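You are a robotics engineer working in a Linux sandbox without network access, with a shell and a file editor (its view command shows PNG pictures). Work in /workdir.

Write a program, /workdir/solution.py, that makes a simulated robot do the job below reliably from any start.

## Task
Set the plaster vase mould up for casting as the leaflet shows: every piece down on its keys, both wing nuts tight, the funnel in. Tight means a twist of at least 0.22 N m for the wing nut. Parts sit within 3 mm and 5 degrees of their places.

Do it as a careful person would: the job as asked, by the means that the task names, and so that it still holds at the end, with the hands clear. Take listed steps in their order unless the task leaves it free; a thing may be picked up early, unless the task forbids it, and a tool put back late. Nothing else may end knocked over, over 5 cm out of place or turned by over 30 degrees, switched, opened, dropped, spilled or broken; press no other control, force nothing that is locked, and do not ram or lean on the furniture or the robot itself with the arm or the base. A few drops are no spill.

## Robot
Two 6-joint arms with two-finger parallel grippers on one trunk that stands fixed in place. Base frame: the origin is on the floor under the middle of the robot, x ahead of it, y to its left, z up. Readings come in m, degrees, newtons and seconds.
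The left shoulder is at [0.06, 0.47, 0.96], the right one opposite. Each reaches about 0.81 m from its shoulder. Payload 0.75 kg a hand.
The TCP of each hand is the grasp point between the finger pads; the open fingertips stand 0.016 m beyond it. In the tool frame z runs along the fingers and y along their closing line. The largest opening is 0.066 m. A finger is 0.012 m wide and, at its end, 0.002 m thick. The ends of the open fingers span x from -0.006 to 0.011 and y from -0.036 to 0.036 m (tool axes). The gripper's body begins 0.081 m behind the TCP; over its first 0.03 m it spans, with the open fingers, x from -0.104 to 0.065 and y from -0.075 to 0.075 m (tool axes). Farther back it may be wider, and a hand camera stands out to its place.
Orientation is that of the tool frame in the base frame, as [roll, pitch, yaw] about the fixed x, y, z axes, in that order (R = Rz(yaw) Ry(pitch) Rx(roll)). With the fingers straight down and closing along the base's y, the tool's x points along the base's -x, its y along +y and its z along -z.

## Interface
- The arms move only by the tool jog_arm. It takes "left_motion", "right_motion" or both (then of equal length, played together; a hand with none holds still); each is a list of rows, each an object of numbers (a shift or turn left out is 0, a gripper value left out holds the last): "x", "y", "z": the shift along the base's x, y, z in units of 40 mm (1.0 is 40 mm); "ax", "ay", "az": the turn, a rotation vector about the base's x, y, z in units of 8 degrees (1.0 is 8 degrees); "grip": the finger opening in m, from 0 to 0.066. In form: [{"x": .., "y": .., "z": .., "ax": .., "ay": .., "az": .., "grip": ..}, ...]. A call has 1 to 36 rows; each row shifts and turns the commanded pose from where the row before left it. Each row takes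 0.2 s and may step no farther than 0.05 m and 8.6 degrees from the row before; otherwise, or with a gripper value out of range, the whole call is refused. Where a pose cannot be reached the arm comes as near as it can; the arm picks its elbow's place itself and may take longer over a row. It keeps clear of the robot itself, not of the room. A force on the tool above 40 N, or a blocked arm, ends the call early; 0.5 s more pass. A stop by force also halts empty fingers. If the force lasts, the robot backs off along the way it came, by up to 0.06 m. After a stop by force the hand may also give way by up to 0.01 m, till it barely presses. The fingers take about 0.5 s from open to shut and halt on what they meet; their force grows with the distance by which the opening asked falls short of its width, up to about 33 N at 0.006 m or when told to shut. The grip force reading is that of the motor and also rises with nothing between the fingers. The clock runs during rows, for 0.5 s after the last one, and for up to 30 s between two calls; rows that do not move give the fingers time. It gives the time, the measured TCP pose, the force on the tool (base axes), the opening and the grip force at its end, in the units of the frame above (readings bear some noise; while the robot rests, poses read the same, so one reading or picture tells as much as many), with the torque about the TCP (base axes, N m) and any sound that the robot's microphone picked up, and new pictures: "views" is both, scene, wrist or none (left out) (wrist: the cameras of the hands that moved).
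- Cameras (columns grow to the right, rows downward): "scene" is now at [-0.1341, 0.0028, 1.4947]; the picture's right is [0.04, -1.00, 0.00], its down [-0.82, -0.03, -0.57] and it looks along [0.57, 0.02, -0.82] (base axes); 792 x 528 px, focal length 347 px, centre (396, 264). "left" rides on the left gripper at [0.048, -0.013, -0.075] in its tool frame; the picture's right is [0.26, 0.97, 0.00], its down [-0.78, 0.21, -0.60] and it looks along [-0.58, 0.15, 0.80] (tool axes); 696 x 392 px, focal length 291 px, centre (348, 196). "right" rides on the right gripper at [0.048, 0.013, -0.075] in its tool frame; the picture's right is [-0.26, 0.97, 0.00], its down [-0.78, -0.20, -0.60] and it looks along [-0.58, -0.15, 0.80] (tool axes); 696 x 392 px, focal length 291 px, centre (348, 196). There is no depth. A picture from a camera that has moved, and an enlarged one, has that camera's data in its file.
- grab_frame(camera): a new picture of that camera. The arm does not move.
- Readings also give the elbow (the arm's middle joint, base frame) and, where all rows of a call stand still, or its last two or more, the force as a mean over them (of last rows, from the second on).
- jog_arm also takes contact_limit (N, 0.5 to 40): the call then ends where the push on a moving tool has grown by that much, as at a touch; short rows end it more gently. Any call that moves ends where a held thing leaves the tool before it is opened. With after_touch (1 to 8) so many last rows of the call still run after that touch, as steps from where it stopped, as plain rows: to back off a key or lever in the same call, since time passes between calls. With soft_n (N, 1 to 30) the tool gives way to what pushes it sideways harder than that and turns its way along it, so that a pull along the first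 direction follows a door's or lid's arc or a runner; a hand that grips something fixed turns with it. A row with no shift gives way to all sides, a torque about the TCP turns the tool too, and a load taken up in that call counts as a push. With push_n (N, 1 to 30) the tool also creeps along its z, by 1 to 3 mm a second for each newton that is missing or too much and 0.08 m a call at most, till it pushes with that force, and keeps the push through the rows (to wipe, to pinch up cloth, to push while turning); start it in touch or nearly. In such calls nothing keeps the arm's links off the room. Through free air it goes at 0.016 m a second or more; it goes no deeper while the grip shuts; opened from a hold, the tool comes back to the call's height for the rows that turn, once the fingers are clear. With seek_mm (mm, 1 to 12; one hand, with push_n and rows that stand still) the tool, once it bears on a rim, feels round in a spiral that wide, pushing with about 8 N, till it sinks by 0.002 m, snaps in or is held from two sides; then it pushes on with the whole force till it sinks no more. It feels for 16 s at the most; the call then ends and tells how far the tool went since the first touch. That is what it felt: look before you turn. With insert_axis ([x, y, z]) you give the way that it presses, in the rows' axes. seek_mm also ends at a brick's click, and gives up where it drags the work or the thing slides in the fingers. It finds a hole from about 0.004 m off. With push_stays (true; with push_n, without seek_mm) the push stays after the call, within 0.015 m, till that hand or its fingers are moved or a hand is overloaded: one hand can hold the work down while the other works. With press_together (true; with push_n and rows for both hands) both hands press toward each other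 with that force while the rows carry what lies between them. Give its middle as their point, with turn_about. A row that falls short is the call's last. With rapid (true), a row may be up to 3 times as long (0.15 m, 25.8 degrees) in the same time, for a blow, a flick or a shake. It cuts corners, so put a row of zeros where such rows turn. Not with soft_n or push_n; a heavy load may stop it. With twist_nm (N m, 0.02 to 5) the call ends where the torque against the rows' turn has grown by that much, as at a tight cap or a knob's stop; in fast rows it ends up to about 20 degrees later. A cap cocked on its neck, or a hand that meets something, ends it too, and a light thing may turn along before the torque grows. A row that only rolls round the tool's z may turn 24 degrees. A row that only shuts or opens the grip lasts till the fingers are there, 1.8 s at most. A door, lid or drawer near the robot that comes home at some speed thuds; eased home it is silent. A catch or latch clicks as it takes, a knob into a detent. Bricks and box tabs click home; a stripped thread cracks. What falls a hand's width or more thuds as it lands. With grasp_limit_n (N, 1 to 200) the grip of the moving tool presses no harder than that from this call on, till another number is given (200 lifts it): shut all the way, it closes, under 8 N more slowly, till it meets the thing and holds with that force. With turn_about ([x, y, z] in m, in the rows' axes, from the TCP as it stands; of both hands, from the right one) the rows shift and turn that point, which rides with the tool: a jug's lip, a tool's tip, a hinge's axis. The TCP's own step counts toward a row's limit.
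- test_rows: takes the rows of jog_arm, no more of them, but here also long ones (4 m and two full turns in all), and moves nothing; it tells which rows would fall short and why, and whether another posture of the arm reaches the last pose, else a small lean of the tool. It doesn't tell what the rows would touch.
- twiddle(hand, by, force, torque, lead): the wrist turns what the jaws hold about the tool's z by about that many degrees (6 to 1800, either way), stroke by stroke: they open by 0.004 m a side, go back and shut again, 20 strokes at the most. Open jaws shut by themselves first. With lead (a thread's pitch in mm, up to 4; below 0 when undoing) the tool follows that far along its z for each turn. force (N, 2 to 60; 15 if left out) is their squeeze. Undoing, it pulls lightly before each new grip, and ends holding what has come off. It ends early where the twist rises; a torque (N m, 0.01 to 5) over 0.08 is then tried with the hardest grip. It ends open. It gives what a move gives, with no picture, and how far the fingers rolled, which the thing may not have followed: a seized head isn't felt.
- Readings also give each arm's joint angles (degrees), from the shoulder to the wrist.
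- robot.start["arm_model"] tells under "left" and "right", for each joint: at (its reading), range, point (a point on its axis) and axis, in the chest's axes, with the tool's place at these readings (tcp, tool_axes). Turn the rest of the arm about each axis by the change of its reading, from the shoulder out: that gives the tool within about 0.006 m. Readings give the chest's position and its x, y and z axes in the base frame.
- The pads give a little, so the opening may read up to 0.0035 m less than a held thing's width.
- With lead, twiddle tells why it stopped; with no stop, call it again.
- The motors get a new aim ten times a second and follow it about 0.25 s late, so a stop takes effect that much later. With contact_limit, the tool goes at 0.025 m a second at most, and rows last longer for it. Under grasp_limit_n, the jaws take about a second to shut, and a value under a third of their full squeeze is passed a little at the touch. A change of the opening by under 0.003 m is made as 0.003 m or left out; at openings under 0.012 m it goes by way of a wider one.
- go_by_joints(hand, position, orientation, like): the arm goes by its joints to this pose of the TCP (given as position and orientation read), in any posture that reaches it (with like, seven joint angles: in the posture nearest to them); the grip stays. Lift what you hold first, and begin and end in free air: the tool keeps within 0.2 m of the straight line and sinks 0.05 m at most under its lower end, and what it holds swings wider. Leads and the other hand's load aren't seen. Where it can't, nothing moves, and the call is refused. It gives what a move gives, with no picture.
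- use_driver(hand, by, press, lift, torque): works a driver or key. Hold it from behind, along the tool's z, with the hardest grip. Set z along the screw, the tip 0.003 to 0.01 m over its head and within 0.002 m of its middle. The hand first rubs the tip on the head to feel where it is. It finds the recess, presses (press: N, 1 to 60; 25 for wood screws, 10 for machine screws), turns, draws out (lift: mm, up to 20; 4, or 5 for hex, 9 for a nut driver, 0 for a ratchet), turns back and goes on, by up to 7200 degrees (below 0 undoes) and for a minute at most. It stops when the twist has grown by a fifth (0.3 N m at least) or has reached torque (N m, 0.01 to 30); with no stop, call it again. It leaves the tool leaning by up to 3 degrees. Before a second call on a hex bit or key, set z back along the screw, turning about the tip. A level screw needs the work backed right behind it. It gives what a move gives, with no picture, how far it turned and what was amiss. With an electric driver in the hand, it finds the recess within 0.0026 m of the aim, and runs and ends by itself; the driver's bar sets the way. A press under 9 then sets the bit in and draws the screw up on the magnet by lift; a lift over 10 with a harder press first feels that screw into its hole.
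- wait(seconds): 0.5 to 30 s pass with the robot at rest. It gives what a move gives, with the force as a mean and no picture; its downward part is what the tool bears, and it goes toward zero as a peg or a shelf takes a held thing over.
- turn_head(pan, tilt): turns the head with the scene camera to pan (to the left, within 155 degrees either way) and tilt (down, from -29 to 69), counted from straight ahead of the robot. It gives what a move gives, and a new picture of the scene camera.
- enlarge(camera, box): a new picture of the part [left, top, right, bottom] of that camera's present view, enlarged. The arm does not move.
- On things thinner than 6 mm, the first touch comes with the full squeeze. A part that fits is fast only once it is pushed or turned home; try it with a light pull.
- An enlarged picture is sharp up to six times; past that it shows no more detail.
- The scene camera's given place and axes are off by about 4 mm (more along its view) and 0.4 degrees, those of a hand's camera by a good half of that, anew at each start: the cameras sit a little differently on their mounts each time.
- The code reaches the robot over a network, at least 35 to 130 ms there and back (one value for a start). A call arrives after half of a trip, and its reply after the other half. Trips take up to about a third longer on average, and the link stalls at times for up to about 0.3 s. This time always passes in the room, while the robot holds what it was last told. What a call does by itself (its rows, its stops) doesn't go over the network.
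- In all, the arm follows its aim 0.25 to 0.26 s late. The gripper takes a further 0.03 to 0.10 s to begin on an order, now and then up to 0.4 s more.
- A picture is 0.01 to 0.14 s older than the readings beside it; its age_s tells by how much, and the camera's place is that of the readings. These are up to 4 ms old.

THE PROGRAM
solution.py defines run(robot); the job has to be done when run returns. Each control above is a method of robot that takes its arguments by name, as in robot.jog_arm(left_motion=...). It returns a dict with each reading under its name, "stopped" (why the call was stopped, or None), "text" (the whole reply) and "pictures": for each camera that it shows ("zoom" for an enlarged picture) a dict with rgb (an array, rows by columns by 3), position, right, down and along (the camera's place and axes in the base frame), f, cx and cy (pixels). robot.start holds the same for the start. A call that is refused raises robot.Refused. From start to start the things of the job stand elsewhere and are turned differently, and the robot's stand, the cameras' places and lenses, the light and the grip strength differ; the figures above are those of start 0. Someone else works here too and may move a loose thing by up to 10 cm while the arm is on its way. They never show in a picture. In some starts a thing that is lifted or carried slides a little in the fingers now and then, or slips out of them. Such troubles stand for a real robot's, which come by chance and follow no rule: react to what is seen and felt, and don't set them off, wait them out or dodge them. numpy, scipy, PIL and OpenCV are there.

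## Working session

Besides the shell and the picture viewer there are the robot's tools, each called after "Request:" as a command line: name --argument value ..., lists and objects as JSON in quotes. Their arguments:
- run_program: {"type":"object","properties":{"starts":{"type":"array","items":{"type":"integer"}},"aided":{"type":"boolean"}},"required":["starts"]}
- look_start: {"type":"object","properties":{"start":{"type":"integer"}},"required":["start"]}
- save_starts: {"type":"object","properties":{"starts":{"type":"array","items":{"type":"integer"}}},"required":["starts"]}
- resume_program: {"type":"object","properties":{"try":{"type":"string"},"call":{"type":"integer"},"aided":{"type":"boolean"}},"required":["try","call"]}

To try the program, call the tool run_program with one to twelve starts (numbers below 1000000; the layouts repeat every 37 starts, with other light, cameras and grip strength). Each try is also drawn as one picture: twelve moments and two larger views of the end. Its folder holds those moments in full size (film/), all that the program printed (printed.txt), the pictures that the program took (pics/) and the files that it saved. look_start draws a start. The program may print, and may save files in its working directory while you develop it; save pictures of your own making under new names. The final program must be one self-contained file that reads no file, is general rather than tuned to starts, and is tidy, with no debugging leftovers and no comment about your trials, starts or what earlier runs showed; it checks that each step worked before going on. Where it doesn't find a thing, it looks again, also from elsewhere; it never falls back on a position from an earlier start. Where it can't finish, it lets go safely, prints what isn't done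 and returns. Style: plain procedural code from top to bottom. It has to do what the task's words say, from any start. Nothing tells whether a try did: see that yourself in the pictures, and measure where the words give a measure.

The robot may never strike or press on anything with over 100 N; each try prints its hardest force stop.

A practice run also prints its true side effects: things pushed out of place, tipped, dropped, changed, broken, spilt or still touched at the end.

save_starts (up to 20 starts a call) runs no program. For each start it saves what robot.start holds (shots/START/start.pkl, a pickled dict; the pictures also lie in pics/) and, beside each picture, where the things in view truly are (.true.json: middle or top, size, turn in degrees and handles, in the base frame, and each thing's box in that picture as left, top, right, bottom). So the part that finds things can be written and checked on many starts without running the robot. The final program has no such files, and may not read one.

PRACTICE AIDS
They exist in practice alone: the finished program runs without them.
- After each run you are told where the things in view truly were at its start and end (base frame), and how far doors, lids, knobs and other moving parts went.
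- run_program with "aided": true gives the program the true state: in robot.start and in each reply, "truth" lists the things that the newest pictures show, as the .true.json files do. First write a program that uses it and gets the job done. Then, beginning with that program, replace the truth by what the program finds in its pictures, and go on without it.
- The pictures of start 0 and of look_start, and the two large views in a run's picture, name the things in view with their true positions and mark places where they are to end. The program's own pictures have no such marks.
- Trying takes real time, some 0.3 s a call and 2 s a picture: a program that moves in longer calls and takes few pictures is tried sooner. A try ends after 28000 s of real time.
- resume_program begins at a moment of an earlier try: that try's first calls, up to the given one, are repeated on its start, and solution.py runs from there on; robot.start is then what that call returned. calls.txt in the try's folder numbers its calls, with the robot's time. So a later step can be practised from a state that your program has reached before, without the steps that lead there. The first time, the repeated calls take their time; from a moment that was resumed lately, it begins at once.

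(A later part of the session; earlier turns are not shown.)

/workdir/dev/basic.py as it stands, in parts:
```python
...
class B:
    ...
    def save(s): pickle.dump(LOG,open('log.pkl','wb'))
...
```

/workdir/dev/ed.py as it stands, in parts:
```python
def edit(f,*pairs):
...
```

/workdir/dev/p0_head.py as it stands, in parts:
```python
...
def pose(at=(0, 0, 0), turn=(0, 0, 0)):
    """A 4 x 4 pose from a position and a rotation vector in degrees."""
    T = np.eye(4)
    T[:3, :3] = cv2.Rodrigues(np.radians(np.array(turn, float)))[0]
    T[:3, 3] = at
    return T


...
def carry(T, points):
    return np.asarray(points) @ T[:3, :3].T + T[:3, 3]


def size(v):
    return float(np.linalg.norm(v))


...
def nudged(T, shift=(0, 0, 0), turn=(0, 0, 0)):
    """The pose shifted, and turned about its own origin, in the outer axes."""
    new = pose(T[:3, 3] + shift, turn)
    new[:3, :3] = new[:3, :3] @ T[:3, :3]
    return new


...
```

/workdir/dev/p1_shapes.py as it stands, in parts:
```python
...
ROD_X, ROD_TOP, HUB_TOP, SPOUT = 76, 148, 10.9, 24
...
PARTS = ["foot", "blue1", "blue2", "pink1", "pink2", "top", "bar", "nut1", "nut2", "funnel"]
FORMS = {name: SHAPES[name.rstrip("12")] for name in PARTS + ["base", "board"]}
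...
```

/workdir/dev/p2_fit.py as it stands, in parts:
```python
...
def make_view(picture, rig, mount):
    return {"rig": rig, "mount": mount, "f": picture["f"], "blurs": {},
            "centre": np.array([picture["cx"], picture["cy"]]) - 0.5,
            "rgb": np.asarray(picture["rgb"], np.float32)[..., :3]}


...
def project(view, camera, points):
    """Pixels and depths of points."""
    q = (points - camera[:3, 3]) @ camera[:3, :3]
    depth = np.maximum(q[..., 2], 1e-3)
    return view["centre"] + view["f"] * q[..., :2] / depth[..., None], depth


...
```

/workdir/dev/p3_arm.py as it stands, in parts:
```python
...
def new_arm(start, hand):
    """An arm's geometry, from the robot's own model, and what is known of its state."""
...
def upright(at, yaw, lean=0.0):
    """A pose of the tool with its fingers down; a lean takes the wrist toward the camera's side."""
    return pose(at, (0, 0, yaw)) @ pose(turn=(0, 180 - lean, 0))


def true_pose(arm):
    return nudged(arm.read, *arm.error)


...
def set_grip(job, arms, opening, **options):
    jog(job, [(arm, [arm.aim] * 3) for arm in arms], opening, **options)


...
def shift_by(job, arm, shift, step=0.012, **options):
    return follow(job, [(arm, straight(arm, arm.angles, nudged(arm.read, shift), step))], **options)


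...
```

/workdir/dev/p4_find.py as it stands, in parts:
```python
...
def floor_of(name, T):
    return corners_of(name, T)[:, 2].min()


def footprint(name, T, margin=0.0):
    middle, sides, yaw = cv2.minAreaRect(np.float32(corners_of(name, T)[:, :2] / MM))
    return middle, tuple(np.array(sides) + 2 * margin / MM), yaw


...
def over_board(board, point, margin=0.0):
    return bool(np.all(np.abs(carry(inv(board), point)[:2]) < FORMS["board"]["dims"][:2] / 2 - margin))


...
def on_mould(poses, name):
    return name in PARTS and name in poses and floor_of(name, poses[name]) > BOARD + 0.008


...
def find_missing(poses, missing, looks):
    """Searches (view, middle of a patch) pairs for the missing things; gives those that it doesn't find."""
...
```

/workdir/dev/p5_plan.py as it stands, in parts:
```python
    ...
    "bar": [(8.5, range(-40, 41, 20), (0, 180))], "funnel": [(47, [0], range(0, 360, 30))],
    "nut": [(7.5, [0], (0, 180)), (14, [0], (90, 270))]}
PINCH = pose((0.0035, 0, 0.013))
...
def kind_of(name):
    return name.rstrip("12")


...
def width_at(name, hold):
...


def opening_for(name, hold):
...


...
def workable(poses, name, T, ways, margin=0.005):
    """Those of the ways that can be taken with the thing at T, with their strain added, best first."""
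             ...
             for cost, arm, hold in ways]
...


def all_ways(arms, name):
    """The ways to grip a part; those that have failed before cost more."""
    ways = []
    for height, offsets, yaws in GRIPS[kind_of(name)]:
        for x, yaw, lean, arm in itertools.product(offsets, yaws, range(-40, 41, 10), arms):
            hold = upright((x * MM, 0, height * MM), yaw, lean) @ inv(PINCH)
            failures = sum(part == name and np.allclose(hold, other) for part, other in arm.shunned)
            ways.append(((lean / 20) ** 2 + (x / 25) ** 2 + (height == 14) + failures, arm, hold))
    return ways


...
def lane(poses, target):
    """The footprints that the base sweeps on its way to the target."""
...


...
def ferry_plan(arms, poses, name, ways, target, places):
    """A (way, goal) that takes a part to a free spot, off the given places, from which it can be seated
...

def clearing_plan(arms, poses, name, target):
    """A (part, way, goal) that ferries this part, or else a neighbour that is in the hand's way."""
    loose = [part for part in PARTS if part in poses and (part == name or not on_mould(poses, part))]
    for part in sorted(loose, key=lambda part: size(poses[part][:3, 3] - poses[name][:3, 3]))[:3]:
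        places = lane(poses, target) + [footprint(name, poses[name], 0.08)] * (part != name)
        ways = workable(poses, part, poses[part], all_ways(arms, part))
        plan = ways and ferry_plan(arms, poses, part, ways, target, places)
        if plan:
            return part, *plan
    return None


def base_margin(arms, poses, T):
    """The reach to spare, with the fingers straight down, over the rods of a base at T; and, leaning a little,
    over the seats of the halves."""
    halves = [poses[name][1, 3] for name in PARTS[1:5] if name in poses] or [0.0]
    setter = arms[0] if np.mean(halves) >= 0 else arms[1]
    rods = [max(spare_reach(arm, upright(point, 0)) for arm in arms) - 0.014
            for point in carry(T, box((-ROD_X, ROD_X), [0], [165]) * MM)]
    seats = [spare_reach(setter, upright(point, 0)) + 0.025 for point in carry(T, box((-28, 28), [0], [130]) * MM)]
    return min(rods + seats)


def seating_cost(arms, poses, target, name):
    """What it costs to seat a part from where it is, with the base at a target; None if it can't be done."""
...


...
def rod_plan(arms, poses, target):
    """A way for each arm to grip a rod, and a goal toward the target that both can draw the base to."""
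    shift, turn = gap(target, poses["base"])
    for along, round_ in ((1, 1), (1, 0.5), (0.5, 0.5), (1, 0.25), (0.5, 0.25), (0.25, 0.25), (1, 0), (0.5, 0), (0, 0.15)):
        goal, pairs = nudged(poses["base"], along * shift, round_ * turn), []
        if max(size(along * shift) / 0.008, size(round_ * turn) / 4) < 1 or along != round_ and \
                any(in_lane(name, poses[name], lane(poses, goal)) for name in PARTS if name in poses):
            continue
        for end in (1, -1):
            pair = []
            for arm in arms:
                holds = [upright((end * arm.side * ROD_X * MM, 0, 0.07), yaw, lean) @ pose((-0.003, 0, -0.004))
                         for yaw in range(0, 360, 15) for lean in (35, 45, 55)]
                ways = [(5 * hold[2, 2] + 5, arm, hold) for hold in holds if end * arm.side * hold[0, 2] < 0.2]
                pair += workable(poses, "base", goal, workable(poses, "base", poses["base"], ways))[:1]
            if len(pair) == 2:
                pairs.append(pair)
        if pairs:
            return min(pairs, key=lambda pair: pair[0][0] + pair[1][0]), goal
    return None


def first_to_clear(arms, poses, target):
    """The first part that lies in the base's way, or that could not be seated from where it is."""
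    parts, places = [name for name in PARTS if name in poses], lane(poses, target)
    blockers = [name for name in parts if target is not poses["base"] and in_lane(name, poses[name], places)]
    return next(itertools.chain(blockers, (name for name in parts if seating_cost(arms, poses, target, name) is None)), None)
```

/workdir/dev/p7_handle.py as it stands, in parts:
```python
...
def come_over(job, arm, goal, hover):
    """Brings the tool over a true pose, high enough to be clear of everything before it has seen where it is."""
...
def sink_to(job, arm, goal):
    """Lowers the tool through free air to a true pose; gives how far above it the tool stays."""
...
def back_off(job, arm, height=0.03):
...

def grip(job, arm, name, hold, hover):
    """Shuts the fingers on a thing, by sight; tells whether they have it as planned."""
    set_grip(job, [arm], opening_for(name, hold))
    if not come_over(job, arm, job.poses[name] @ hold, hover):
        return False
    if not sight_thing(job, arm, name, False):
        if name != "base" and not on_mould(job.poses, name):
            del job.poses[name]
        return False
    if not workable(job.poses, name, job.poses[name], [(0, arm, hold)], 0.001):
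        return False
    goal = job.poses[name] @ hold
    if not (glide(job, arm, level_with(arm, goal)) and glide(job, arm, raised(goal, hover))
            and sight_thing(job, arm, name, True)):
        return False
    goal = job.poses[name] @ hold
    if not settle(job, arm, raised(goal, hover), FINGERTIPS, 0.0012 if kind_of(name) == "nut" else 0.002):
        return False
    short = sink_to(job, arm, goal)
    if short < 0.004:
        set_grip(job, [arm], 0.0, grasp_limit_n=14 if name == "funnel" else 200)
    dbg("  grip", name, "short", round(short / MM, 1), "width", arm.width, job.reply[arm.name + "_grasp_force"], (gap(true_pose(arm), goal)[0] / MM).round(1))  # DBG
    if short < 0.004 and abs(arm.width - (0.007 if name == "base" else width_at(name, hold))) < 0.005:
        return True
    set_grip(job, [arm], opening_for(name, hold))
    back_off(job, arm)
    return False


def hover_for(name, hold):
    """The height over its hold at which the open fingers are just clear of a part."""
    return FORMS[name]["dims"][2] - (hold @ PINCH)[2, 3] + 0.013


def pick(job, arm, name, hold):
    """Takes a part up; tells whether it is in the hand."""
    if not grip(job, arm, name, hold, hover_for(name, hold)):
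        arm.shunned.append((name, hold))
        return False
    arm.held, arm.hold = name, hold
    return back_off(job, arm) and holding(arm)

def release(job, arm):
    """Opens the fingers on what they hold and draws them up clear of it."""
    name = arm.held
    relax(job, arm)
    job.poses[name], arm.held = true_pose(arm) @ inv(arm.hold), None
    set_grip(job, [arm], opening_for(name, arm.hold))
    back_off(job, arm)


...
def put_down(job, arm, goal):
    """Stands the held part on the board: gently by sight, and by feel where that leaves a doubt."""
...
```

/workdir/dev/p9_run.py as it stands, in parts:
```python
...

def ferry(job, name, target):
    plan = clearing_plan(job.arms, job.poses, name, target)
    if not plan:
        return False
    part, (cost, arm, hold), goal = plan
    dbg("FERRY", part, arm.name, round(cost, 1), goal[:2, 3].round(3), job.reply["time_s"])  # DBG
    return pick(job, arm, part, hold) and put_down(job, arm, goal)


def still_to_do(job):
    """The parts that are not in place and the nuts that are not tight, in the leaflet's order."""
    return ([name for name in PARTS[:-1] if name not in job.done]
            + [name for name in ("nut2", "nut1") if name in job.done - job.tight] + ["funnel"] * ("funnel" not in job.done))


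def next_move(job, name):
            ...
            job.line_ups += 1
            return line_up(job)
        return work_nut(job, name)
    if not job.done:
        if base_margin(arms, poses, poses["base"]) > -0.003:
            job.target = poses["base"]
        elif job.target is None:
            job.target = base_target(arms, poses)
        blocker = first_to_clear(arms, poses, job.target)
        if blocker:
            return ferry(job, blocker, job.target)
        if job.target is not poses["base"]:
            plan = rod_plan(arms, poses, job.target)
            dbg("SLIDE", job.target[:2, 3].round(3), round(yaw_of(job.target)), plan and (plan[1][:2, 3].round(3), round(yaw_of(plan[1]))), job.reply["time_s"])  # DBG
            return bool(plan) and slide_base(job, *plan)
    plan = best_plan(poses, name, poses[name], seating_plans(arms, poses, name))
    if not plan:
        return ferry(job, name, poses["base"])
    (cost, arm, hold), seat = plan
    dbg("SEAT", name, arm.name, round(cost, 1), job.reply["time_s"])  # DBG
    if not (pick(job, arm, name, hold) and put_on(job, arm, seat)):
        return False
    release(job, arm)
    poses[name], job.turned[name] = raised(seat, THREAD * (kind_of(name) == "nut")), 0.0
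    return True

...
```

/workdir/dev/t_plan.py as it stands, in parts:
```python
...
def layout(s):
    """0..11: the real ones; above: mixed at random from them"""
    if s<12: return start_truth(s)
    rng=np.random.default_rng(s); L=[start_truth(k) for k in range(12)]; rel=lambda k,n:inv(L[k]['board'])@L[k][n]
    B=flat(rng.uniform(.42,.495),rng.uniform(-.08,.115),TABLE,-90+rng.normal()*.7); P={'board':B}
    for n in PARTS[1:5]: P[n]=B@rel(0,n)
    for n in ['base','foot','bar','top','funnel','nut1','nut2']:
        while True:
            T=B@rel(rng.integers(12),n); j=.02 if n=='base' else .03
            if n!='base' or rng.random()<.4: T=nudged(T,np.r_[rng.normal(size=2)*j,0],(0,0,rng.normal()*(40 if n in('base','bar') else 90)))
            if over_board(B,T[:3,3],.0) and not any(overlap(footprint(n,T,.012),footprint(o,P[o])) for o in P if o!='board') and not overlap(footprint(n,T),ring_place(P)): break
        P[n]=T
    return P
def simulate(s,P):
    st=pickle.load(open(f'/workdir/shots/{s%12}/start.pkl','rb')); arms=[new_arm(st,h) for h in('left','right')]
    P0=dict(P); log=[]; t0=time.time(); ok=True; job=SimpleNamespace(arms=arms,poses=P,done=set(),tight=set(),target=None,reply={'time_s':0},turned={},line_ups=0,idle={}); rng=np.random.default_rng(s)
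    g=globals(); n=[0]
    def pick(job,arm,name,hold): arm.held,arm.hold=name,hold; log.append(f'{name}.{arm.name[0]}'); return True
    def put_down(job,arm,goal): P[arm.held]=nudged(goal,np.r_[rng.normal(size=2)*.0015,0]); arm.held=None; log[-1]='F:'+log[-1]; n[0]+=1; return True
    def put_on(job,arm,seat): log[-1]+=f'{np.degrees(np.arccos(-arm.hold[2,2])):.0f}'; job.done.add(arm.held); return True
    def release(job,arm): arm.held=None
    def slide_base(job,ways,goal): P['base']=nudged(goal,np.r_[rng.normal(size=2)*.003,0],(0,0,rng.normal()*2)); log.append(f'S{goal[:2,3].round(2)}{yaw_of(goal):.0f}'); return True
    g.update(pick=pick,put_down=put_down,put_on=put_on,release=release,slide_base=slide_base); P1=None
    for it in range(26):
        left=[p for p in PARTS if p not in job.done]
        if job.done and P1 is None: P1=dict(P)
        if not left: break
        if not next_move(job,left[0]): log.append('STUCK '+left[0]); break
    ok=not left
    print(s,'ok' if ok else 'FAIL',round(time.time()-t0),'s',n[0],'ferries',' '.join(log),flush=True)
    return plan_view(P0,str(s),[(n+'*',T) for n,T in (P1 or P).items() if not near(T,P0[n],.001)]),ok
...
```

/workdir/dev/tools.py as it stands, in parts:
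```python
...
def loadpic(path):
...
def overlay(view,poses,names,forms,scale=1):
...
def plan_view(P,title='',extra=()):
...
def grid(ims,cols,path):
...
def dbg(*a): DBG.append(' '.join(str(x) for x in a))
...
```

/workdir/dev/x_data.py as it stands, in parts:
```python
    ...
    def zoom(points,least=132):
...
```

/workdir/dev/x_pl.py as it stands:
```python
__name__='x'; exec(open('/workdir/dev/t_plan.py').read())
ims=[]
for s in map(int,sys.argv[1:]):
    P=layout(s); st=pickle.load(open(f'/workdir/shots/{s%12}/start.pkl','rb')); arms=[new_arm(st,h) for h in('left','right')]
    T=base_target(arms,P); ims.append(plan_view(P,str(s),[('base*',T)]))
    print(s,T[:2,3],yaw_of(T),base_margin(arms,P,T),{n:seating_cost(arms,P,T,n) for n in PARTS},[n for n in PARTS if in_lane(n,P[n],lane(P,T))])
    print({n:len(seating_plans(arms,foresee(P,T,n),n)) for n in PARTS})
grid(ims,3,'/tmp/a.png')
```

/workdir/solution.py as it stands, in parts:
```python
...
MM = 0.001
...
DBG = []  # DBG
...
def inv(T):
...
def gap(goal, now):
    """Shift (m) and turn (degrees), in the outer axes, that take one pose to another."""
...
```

View /tmp/a.png

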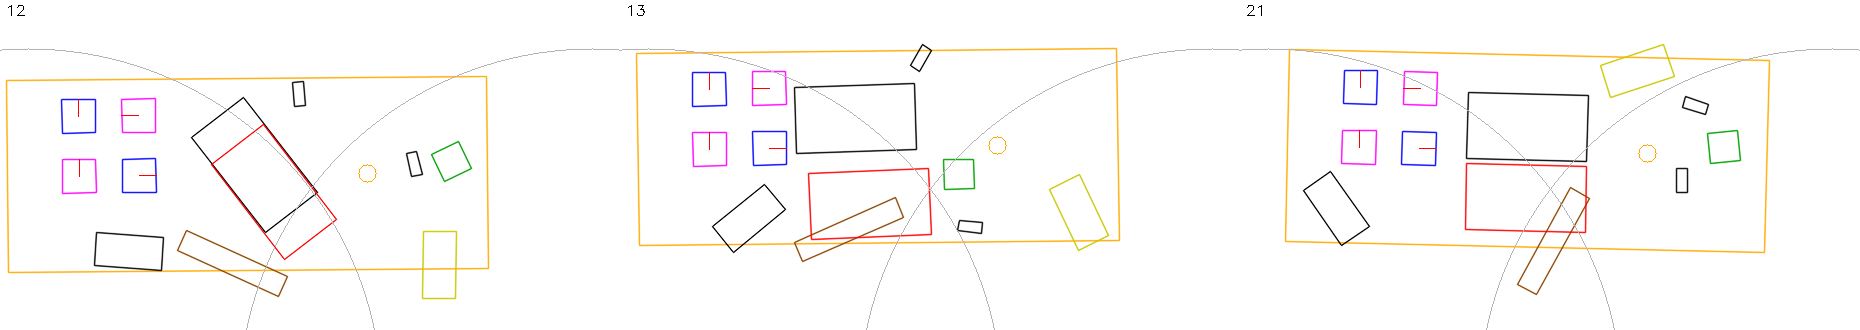

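```bash
cd /workdir/dev; cat > x_pl2.py <<'E'
__name__='x'; exec(open('/workdir/dev/t_plan.py').read())
grid([plan_view(layout(s),str(s)) for s in range(12)],3,'/tmp/a.png')
for s in [*range(12),12,13,21]:
    P=layout(s); print(s,' '.join(f"{n}:{min(size(P[n][:2,3]-(.06,y)) for y in(.47,-.47)):.2f}/{P[n][0,3]:.2f}" for n in ['base']+PARTS if kind_of(n) not in('blue',)))
E
python3 x_pl2.py
```

```text
0 base:0.61/0.53 foot:0.38/0.39 pink1:0.57/0.59 pink2:0.44/0.49 top:0.39/0.38 bar:0.51/0.34 nut1:0.67/0.60 nut2:0.45/0.34 funnel:0.62/0.58
1 base:0.60/0.53 foot:0.37/0.34 pink1:0.56/0.58 pink2:0.44/0.48 top:0.59/0.58 bar:0.53/0.33 nut1:0.52/0.43 nut2:0.49/0.47 funnel:0.67/0.60
2 base:0.61/0.53 foot:0.38/0.37 pink1:0.57/0.59 pink2:0.44/0.49 top:0.64/0.64 bar:0.51/0.39 nut1:0.54/0.54 nut2:0.46/0.44 funnel:0.50/0.43
3 base:0.60/0.47 foot:0.42/0.32 pink1:0.58/0.52 pink2:0.44/0.42 top:0.47/0.52 bar:0.49/0.33 nut1:0.25/0.28 nut2:0.37/0.41 funnel:0.29/0.34
4 base:0.61/0.53 foot:0.38/0.39 pink1:0.57/0.59 pink2:0.44/0.49 top:0.64/0.59 bar:0.51/0.39 nut1:0.44/0.38 nut2:0.45/0.44 funnel:0.50/0.32
5 base:0.55/0.43 foot:0.26/0.31 pink1:0.51/0.53 pink2:0.38/0.43 top:0.46/0.44 bar:0.43/0.30 nut1:0.61/0.52 nut2:0.50/0.34 funnel:0.53/0.43
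6 base:0.58/0.52 foot:0.34/0.34 pink1:0.55/0.58 pink2:0.42/0.48 top:0.57/0.56 bar:0.52/0.42 nut1:0.39/0.34 nut2:0.55/0.37 funnel:0.46/0.32
7 base:0.59/0.47 foot:0.39/0.33 pink1:0.59/0.53 pink2:0.45/0.43 top:0.52/0.56 bar:0.52/0.34 nut1:0.60/0.57 nut2:0.63/0.57 funnel:0.42/0.45
8 base:0.62/0.48 foot:0.33/0.36 pink1:0.59/0.58 pink2:0.46/0.49 top:0.59/0.58 bar:0.47/0.36 nut1:0.35/0.32 nut2:0.49/0.49 funnel:0.48/0.41
9 base:0.58/0.48 foot:0.42/0.32 pink1:0.60/0.54 pink2:0.46/0.44 top:0.29/0.34 bar:0.49/0.33 nut1:0.28/0.30 nut2:0.41/0.39 funnel:0.40/0.45
10 base:0.59/0.47 foot:0.31/0.29 pink1:0.53/0.53 pink2:0.40/0.43 top:0.51/0.52 bar:0.51/0.36 nut1:0.48/0.29 nut2:0.40/0.29 funnel:0.60/0.60
11 base:0.60/0.53 foot:0.33/0.39 pink1:0.56/0.59 pink2:0.44/0.49 top:0.38/0.35 bar:0.50/0.39 nut1:0.56/0.54 nut2:0.48/0.47 funnel:0.57/0.47
12 base:0.55/0.45 foot:0.30/0.31 pink1:0.51/0.54 pink2:0.39/0.44 top:0.34/0.29 bar:0.41/0.29 nut1:0.68/0.57 nut2:0.50/0.46 funnel:0.46/0.46
13 base:0.59/0.53 foot:0.35/0.37 pink1:0.56/0.58 pink2:0.43/0.48 top:0.39/0.38 bar:0.44/0.35 nut1:0.73/0.63 nut2:0.50/0.35 funnel:0.57/0.44
21 base:0.63/0.52 foot:0.34/0.38 pink1:0.58/0.58 pink2:0.45/0.48 top:0.64/0.61 bar:0.54/0.33 nut1:0.54/0.55 nut2:0.45/0.43 funnel:0.46/0.48
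```

View /tmp/a.png

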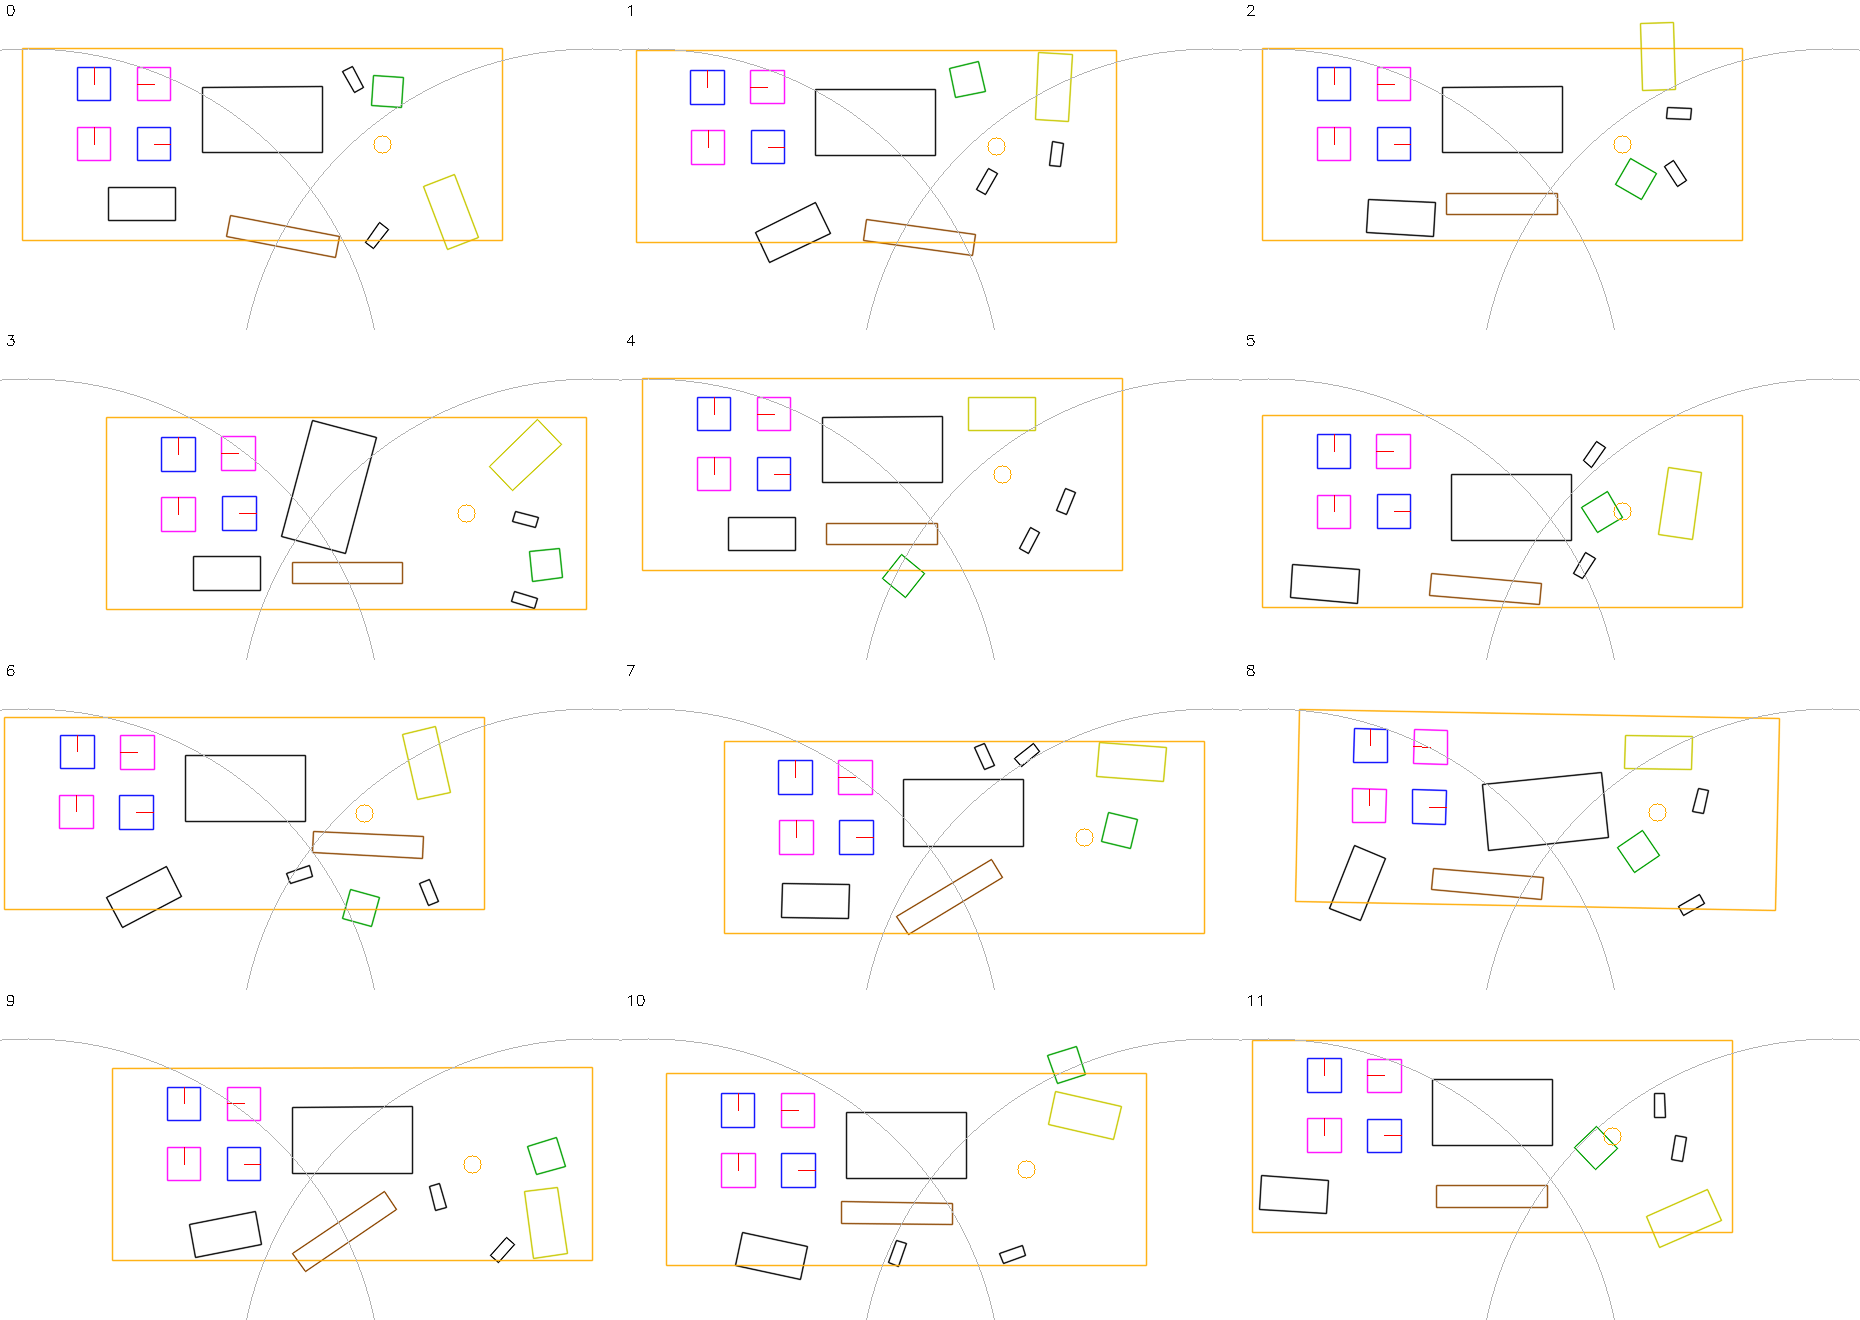

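```bash
cd /workdir/dev; cat ed.py; python3 - <<'E'
from ed import edit
edit('p5_plan.py',
('''"nut": [(7.5, [0], (0, 180)), (14, [0], (90, 270))]}''','''"nut": [(7.5, [0], (0, 180, 20, 200, -20, 160)), (14, [0], (90, 270))]}'''),
('''(height == 14) + failures, arm, hold))''','''(name != "funnel") * (yaw % 180 > 0) + failures, arm, hold))'''),
(('def clearing_plan','def base_margin'),'''def clearing_plan(arms, poses, name, target):
    """A (part, way, goal) that ferries this part, or else a neighbour that is in the hand's way."""
    loose = [part for part in PARTS if part in poses and (part == name or not on_mould(poses, part))]
    for part in sorted(loose, key=lambda part: size(poses[part][:3, 3] - poses[name][:3, 3]))[:4]:
        places, without = lane(poses, target), {other: T for other, T in poses.items() if other != part}
        if part != name:
            places.append(footprint(name, poses[name], 0.08))
            before, after = (workable(scene, name, poses[name], all_ways(arms, name)) for scene in (poses, without))
            if len(after) == len(before):
                continue
        ways = workable(poses, part, poses[part], all_ways(arms, part))
        plan = ways and ferry_plan(arms, poses, part, ways, target, places)
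        if plan:
            return part, *plan
    return None


'''),
(('def first_to_clear',None),'') if 0 else ('''def first_to_clear(arms, poses, target):
    """The first part that lies in the base's way, or that could not be seated from where it is."""''','''def to_clear(arms, poses, target):
    """The parts that lie in the base's way, and the others that could not be seated from where they are."""'''),
('''    return next(itertools.chain(blockers, (name for name in parts if seating_cost(arms, poses, target, name) is None)), None)''',
'''    return blockers, (name for name in parts if name not in blockers and seating_cost(arms, poses, target, name) is None)'''))
E
sed -n '/^def clearing_plan/,/^def base_margin/p' p5_plan.py | tail -8
```

```text
def edit(f,*pairs):
    s=open(f).read()
    for a,b in pairs:
        if isinstance(a,tuple):
            i=s.index(a[0]); j=s.index(a[1],i) if a[1] else len(s); s=s[:i]+b+s[j:]
        else:
            assert s.count(a)==1,(f,a,s.count(a)); s=s.replace(a,b)
    open(f,'w').write(s)
        ways = workable(poses, part, poses[part], all_ways(arms, part))
        plan = ways and ferry_plan(arms, poses, part, ways, target, places)
        if plan:
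            return part, *plan
    return None


def base_margin(arms, poses, T):
```

```bash
cd /workdir/dev; python3 - <<'E'
from ed import edit
edit('p5_plan.py',
('''def base_margin(arms, poses, T):''','''def hooks(arms, poses, name):
    """For a top that lies too far off for any hold: the ways to set shut fingers into its hole, best first."""
    T = poses[name]
    if name != "top" or min(size(T[:2, 3] - arm.shoulder[:2]) for arm in arms) < 0.59:
        return []
    ways = [((lean / 20) ** 2, arm, upright((0, 0, 0.012), yaw, lean) @ inv(PINCH))
            for arm, yaw, lean in itertools.product(arms, range(0, 360, 20), range(-35, 36, 5))]
    return workable(poses, name, T, ways)


def base_margin(arms, poses, T):'''))
edit('p7_handle.py',
(('def grip(job, arm, name, hold, hover):','    if not come_over(job, arm, job.poses[name] @ hold, hover):'),'''def reach_for(job, arm, name, hold, hover):
    """Brings the fingers down to a hold on a thing, by sight; tells whether they got there."""
'''),
(('''    short = sink_to(job, arm, goal)
''','def hover_for'),'''    short = sink_to(job, arm, goal)
    dbg("  reach", name, "short", round(short / MM, 1), (gap(true_pose(arm), goal)[0] / MM).round(1))  # DBG
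    if short > 0.004:
        back_off(job, arm)
    return short <= 0.004


def grip(job, arm, name, hold, hover):
    """Shuts the fingers on a thing; tells whether they have it as planned."""
    set_grip(job, [arm], opening_for(name, hold))
    if not reach_for(job, arm, name, hold, hover):
        return False
    set_grip(job, [arm], 0.0, grasp_limit_n=14 if name == "funnel" else 200)
    dbg("  grip", name, "width", arm.width, job.reply[arm.name + "_grasp_force"])  # DBG
    if abs(arm.width - (0.007 if name == "base" else width_at(name, hold))) < 0.005:
        return True
    set_grip(job, [arm], opening_for(name, hold))
    back_off(job, arm)
    return False


'''),
('''def release(job, arm):''','''def draw_in(job, arm, name, hold):
    """Draws a part toward the shoulder, with the shut fingers in its hole."""
    set_grip(job, [arm], 0.0)
    drawn = reach_for(job, arm, name, hold, hover_for(name, hold))
    if drawn:
        way = (arm.shoulder - job.poses[name][:3, 3]) * (1, 1, 0)
        way *= 1 - 0.57 / size(way)
        drawn = shift_by(job, arm, way, 0.004, free=False)
        job.poses[name] = nudged(job.poses[name], way)
        shift_by(job, arm, -0.025 * arm.read[:3, 2], 0.006)
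    set_grip(job, [arm], 0.03)
    return drawn


def release(job, arm):'''))
edit('p9_run.py',
(('def ferry(job, name, target):','def still_to_do'),'''def clear(job, names, target):
    """Moves the first of these parts for which there is a way, or a neighbour of it, to a better place.
    Tells whether that went as planned, or gives None if there is no way."""
    for name in names:
        plan = clearing_plan(job.arms, job.poses, name, target)
        if plan:
            part, (_, arm, hold), goal = plan
            dbg("FERRY", part, arm.name, round(plan[1][0], 1), goal[:2, 3].round(3), job.reply["time_s"])  # DBG
            return pick(job, arm, part, hold) and put_down(job, arm, goal)
        for _, arm, hold in hooks(job.arms, job.poses, name)[:1]:
            dbg("DRAW", name, arm.name, job.reply["time_s"])  # DBG
            return draw_in(job, arm, name, hold)
    return None


'''),
('''        blocker = first_to_clear(arms, poses, job.target)
        if blocker:
            return ferry(job, blocker, job.target)
''','''        blockers, stranded = to_clear(arms, poses, job.target)
        cleared = clear(job, itertools.chain(blockers, stranded), job.target)
        if blockers or cleared is not None:
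            return bool(cleared)
'''),
('''        return ferry(job, name, poses["base"])''','''        return bool(clear(job, [name], poses["base"]))'''))
edit('t_plan.py',
("    g.update(pick=pick,","    def draw_in(job,arm,name,hold): w=(arm.shoulder-P[name][:3,3])*(1,1,0); P[name]=nudged(P[name],w*(1-.57/size(w))); log.append(f'D:{name}{np.degrees(np.arccos(-hold[2,2])):.0f}'); return True\n    g.update(draw_in=draw_in,pick=pick,"),
("            if over_board(B,T[:3,3],.0) and","            if min(size(T[:2,3]-(.06,y)) for y in(.47,-.47))<.68 and over_board(B,T[:3,3],.0) and"))
E
(timeout 560 python3 t_plan.py 12 0 1 2 3 4 5 28 29 30 31 32 33 34 > /tmp/p1.txt 2>&1 &); timeout 560 python3 t_plan.py 21 13 6 7 8 9 10 11 35 36 37 38 39 40 > /tmp/p2.txt 2>&1; sleep 10; cat /tmp/p1.txt /tmp/p2.txt | cut -c1-220
```

```text
12 ok 11 s 1 ferries F:nut1.r foot.l10 blue1.l0 blue2.l0 pink1.l0 pink2.l0 top.r30 bar.l0 nut1.l10 nut2.r20 funnel.r40
0 ok 35 s 2 ferries F:bar.l F:funnel.r S[0.4  0.04]-90 foot.l10 blue1.l0 blue2.l0 pink1.l0 pink2.l0 top.r20 bar.l0 nut1.r30 nut2.r10 funnel.r20
1 ok 30 s 1 ferries F:bar.r S[0.4  0.04]-90 foot.l10 blue1.l0 blue2.l0 pink1.l0 pink2.l0 top.r20 bar.r20 nut1.r30 nut2.r0 funnel.r30
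2 ok 33 s 1 ferries F:bar.l S[0.4  0.01]-90 foot.l10 blue1.l10 blue2.l0 pink1.l10 pink2.l0 top.r20 bar.l10 nut1.r0 nut2.r30 funnel.r10
3 ok 42 s 2 ferries F:blue1.l F:bar.r S[0.39 0.02]15 S[0.39 0.02]45 foot.l10 blue1.l0 blue2.l0 pink1.l0 pink2.l0 top.r10 bar.r10 nut1.r40 nut2.r10 funnel.r10
4 ok 31 s 1 ferries F:bar.l S[0.43 0.02]-90 foot.l10 blue1.l10 blue2.l0 pink1.l10 pink2.l0 top.r30 bar.l10 nut1.r40 nut2.r0 funnel.l10
5 ok 34 s 0 ferries S[0.41 0.09]-110 foot.l10 blue1.l10 blue2.l0 pink1.l0 pink2.l0 top.r20 bar.l20 nut1.r10 nut2.l20 funnel.r30
28 ok 37 s 2 ferries F:bar.l F:nut1.r S[0.44 0.09]-137 foot.l10 blue1.l0 blue2.l0 pink1.l0 pink2.l0 top.r30 bar.l0 nut1.l20 nut2.r20 funnel.r40
29 ok 35 s 1 ferries F:bar.l S[0.4  0.01]-82 foot.l10 blue1.l10 blue2.l0 pink1.l10 pink2.l0 top.r10 bar.l10 nut1.r30 nut2.r0 funnel.r10
30 ok 32 s 1 ferries F:foot.l S[0.43 0.02]-91 foot.l10 blue1.l20 blue2.l0 pink1.l10 pink2.l0 top.r20 bar.l10 nut1.r0 nut2.r40 funnel.r20
31 ok 35 s 3 ferries F:blue1.l F:bar.r F:pink1.l S[0.4 0. ]-90 foot.l10 blue1.l10 blue2.l10 pink1.l0 pink2.l10 top.r10 bar.r10 nut1.r0 nut2.r30 funnel.r10
32 ok 36 s 1 ferries F:nut1.r S[0.38 0.08]5 foot.l10 blue1.l0 blue2.l0 pink1.l0 pink2.l0 top.r30 bar.r40 nut1.l30 nut2.r20 funnel.r30
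33 FAIL 27 s 1 ferries F:bar.r STUCK foot
34 ok 36 s 0 ferries S[0.4  0.04]-88 foot.l10 blue1.l0 blue2.l0 pink1.l0 pink2.l0 top.r20 bar.l0 nut1.r30 nut2.r0 funnel.r20
21 ok 32 s 1 ferries F:bar.r D:top20 S[0.4  0.04]-91 foot.l10 blue1.l0 blue2.l0 pink1.l0 pink2.l0 top.r20 bar.r20 nut1.r0 nut2.r40 funnel.r20
13 ok 33 s 1 ferries F:bar.l S[0.39 0.1 ]-88 foot.l10 blue1.l0 blue2.l0 pink1.l0 pink2.l0 top.r30 bar.l0 nut1.r20 nut2.l20 funnel.r30
6 ok 32 s 1 ferries F:nut2.l S[0.43 0.12]-110 foot.l10 blue1.l10 blue2.l0 pink1.l0 pink2.l0 top.r30 bar.r30 nut1.r20 nut2.l10 funnel.l10
7 ok 41 s 2 ferries F:bar.r F:pink1.l S[ 0.37 -0.02]-90 foot.l10 blue1.l10 blue2.l0 pink1.l10 pink2.l0 top.r0 bar.r0 nut1.r10 nut2.r20 funnel.r0
8 ok 34 s 2 ferries F:bar.l F:pink1.l S[0.4 0. ]96 foot.l10 blue1.l10 blue2.l0 pink1.l10 pink2.l0 top.r10 bar.l10 nut1.r20 nut2.r0 funnel.r10
9 ok 40 s 2 ferries F:bar.r F:pink1.l S[ 0.34 -0.04]-90 foot.l10 blue1.l10 blue2.l0 pink1.l0 pink2.l20 top.r0 bar.r0 nut1.r0 nut2.r20 funnel.r0
10 ok 35 s 1 ferries F:bar.l S[0.43 0.02]-90 foot.l10 blue1.l10 blue2.l0 pink1.l10 pink2.l0 top.r20 bar.l10 nut1.l10 nut2.r0 funnel.r20
11 ok 37 s 2 ferries F:bar.l F:nut1.r S[0.4  0.11]-90 foot.l10 blue1.l0 blue2.l0 pink1.l0 pink2.l0 top.r30 bar.l0 nut1.l0 nut2.r20 funnel.r30
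35 ok 35 s 1 ferries F:bar.l S[ 0.37 -0.02]-91 foot.l10 blue1.l10 blue2.l0 pink1.l10 pink2.l0 top.r0 bar.l10 nut1.r10 nut2.r20 funnel.r0
36 ok 37 s 1 ferries F:bar.r S[0.37 0.  ]-90 foot.l10 blue1.l10 blue2.l0 pink1.l10 pink2.l0 top.r0 bar.r10 nut1.r20 nut2.r0 funnel.r10
37 ok 33 s 1 ferries F:bar.l S[0.43 0.07]-142 foot.l10 blue1.l10 blue2.l0 pink1.l0 pink2.l0 top.r20 bar.l0 nut1.r10 nut2.l40 funnel.r30
38 ok 39 s 3 ferries F:bar.l F:nut2.r F:pink1.l S[0.4 0. ]-89 foot.l10 blue1.l10 blue2.l0 pink1.l10 pink2.l0 top.r10 bar.l10 nut1.r0 nut2.r30 funnel.r10
39 FAIL 26 s 0 ferries STUCK foot
40 ok 38 s 3 ferries F:bar.l F:nut2.r F:nut2.r S[0.4  0.01]-91 foot.l10 blue1.l10 blue2.l0 pink1.l10 pink2.l0 top.r10 bar.l10 nut1.r30 nut2.r10 funnel.r20
```

```bash
cd /workdir/dev; python3 x_pl.py 33 39 | sed 's/np.float64//g' | cut -c1-420
```

```text
33 [0.4 0.1] 5.412184460623906 0.016074942148066165 {'foot': (3.2420049050225526), 'blue1': (1.2172852575741748), 'blue2': (0.01256204051002348), 'pink1': (0.0465669286732038), 'pink2': (0.012841622109553065), 'top': (6.389172586331021), 'bar': None, 'nut1': (1.20919212070613), 'nut2': (6.107023674762166), 'funnel': (2.503788343313098)} ['bar']
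{'foot': 20, 'blue1': 9, 'blue2': 9, 'pink1': 53, 'pink2': 37, 'top': 290, 'bar': 166, 'nut1': 922, 'nut2': 538, 'funnel': 564}
39 [0.4 0.1] 5.128092169461498 0.015661543414466142 {'foot': (4.0554817446727505), 'blue1': (1.8068025698759707), 'blue2': (0.0123031398525232), 'pink1': (0.04615364656104297), 'pink2': (0.012586144332921809), 'top': (6.706435556621912), 'bar': (0.6126617131348843), 'nut1': (1.8263976899880565), 'nut2': (5.339633741273176), 'funnel': (2.489612418737133)} []
{'foot': 20, 'blue1': 9, 'blue2': 9, 'pink1': 52, 'pink2': 36, 'top': 288, 'bar': 166, 'nut1': 920, 'nut2': 536, 'funnel': 564}
```

View /tmp/a.png

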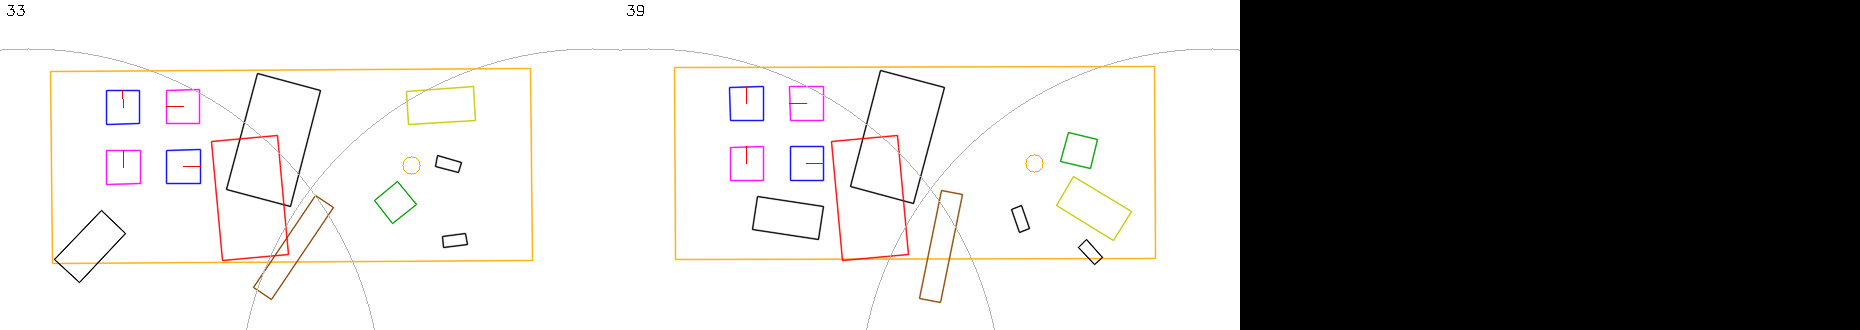

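```bash
cd /workdir/dev; python3 - <<'E'
from ed import edit
edit('p5_plan.py',
(('''        for end in (1, -1):
            pair = []''','def to_clear'),'''        for end in (1, -1):
            choices = []
            for arm in arms:
                holds = [upright((end * arm.side * ROD_X * MM, 0, 0.07), yaw, lean) @ pose((-0.003, 0, -0.004))
                         for yaw in range(0, 360, 15) for lean in (35, 45, 55)]
                ways = [(5 * hold[2, 2] + 5, arm, hold) for hold in holds]
                choices.append(workable(poses, "base", goal, workable(poses, "base", poses["base"], ways)))
            pairs += [(left, right) for left, right in itertools.product(*choices)
                      if all(size(carry(left[2] - right[2], -back * Z)) > 0.2 for back in (0.1, 0.2))]
        if pairs:
            return min(pairs, key=lambda pair: pair[0][0] + pair[1][0]), goal
    return None


'''))
E
(timeout 560 python3 t_plan.py 33 3 0 4 5 41 42 43 44 45 46 47 48 > /tmp/p1.txt 2>&1 &); timeout 560 python3 t_plan.py 39 6 7 8 9 49 50 51 52 53 54 55 56 > /tmp/p2.txt 2>&1; sleep 10; cat /tmp/p1.txt /tmp/p2.txt | sed -E 's/ foot\.l.*funnel\.[lr][0-9]+$//' | cut -c1-220
```

```text
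33 ok 35 s 1 ferries F:bar.r S[0.4 0.1]5
3 ok 39 s 2 ferries F:blue1.l F:bar.r S[0.39 0.02]45
0 ok 42 s 2 ferries F:bar.l F:funnel.r S[0.4  0.04]-90
4 ok 33 s 1 ferries F:bar.l S[0.43 0.02]-90
5 ok 37 s 0 ferries S[0.41 0.09]-110
41 ok 36 s 2 ferries F:bar.l F:nut1.r S[0.45 0.09]45
42 ok 33 s 1 ferries F:bar.l S[0.41 0.04]-102
43 ok 39 s 3 ferries F:blue1.l F:pink1.l F:bar.r S[0.43 0.04]20 S[0.43 0.04]55
44 ok 42 s 1 ferries F:bar.l S[0.36 0.  ]-111
45 ok 35 s 1 ferries F:bar.l S[0.42 0.02]97
46 ok 36 s 3 ferries F:blue1.l F:bar.l F:pink1.l S[0.4 0. ]-90
47 FAIL 23 s 1 ferries F:pink1.l STUCK foot
48 ok 34 s 0 ferries S[0.43 0.02]-90
39 ok 35 s 0 ferries S[0.4 0.1]5
6 ok 35 s 1 ferries F:nut2.l S[0.43 0.12]-110
7 ok 43 s 2 ferries F:bar.r F:pink1.l S[ 0.37 -0.02]-90
8 ok 36 s 2 ferries F:bar.l F:pink1.l S[0.4 0. ]96
9 ok 43 s 2 ferries F:bar.r F:pink1.l S[ 0.34 -0.04]-90
49 ok 35 s 1 ferries F:bar.r S[0.4  0.03]-90
50 ok 39 s 3 ferries F:blue1.l F:bar.l F:nut2.r S[0.4  0.13]-78
51 ok 38 s 3 ferries F:foot.l F:bar.r F:pink1.l S[0.4  0.01]-85
52 ok 38 s 1 ferries F:bar.l S[0.37 0.  ]-90
53 ok 37 s 1 ferries F:bar.l S[0.37 0.01]-48
54 ok 38 s 1 ferries F:bar.r S[ 0.38 -0.01]-87
55 ok 32 s 0 ferries S[0.42 0.13]-90
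56 ok 38 s 3 ferries F:blue1.l F:bar.r F:pink1.l S[0.4 0. ]-89
```

```bash
cd /workdir/dev; python3 x_pl.py 47 | sed 's/np.float64//g' | cut -c1-420; cat > t_top.py <<'E'
exec(open('/workdir/dev/tools.py').read())
import os
run='021_start4'; d=f'/workdir/runs/{run}/'
st=pickle.load(open(d+'state_97.pkl','rb'))
pics=sorted((os.path.basename(p)[:-4] for p in glob.glob(d+'pics/*zoom.png')),key=lambda p:int(p.split('_')[0]))
zs=[p for p in pics if int(p.split('_')[0])<97]; print(zs)
tiles=[make_view(loadpic(d+'pics/'+p),'head',np.eye(4)) for p in zs[-3:]]
poses=dict(st['poses']); t0=time.time()
print(find_missing(poses,['funnel'],[(t,(.48,y)) for t,y in zip(tiles,(.28,0,-.28))]),DBG,time.time()-t0)
if 'funnel' in poses:
    T=poses['funnel']; print(T,floor_of('funnel',T))
    w=workable(poses,'funnel',T,all_ways(st['arms'] if 0 else [new_arm(pickle.load(open('/workdir/shots/4/start.pkl','rb')),h) for h in('left','right')],'funnel')); print(len(w),[(round(c,1),a.name,(T@h)[:3,2].round(2)) for c,a,h in w[:5]])
    im=overlay(tiles[2],poses,['funnel'],FORMS,2); px=project(tiles[2],poses['head'],T[None,:3,3])[0][0].astype(int)*2
    Image.fromarray(im[max(0,px[1]-150):px[1]+150,max(0,px[0]-200):px[0]+200]).save('/tmp/b.png')
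E
python3 t_top.py
```

```text
47 [0.44 0.02] -101.329752780152 0.010394987096897547 {'foot': (3.2517428919133047), 'blue1': (1.5796467633252473), 'blue2': (0.49716913404290364), 'pink1': None, 'pink2': (0.49727564437531796), 'top': (1.1658887880808586), 'bar': None, 'nut1': (0.0012621125813091856), 'nut2': (4.564884079422203), 'funnel': (0.9376154639576275)} ['bar']
{'foot': 6, 'blue1': 6, 'blue2': 5, 'pink1': 39, 'pink2': 40, 'top': 246, 'bar': 142, 'nut1': 640, 'nut2': 578, 'funnel': 348}
['008_zoom', '009_zoom', '010_zoom', '048_zoom', '053_zoom', '062_zoom', '063_zoom', '064_zoom', '081_zoom', '085_zoom', '094_zoom', '095_zoom', '096_zoom']
['funnel'] ['  search funnel 0.36 (array([ 0.385, -0.242,  0.76 ]), 0)', '  search funnel 0.48 (array([ 0.449, -0.263,  0.767]), 168)'] 0.5451867580413818
```

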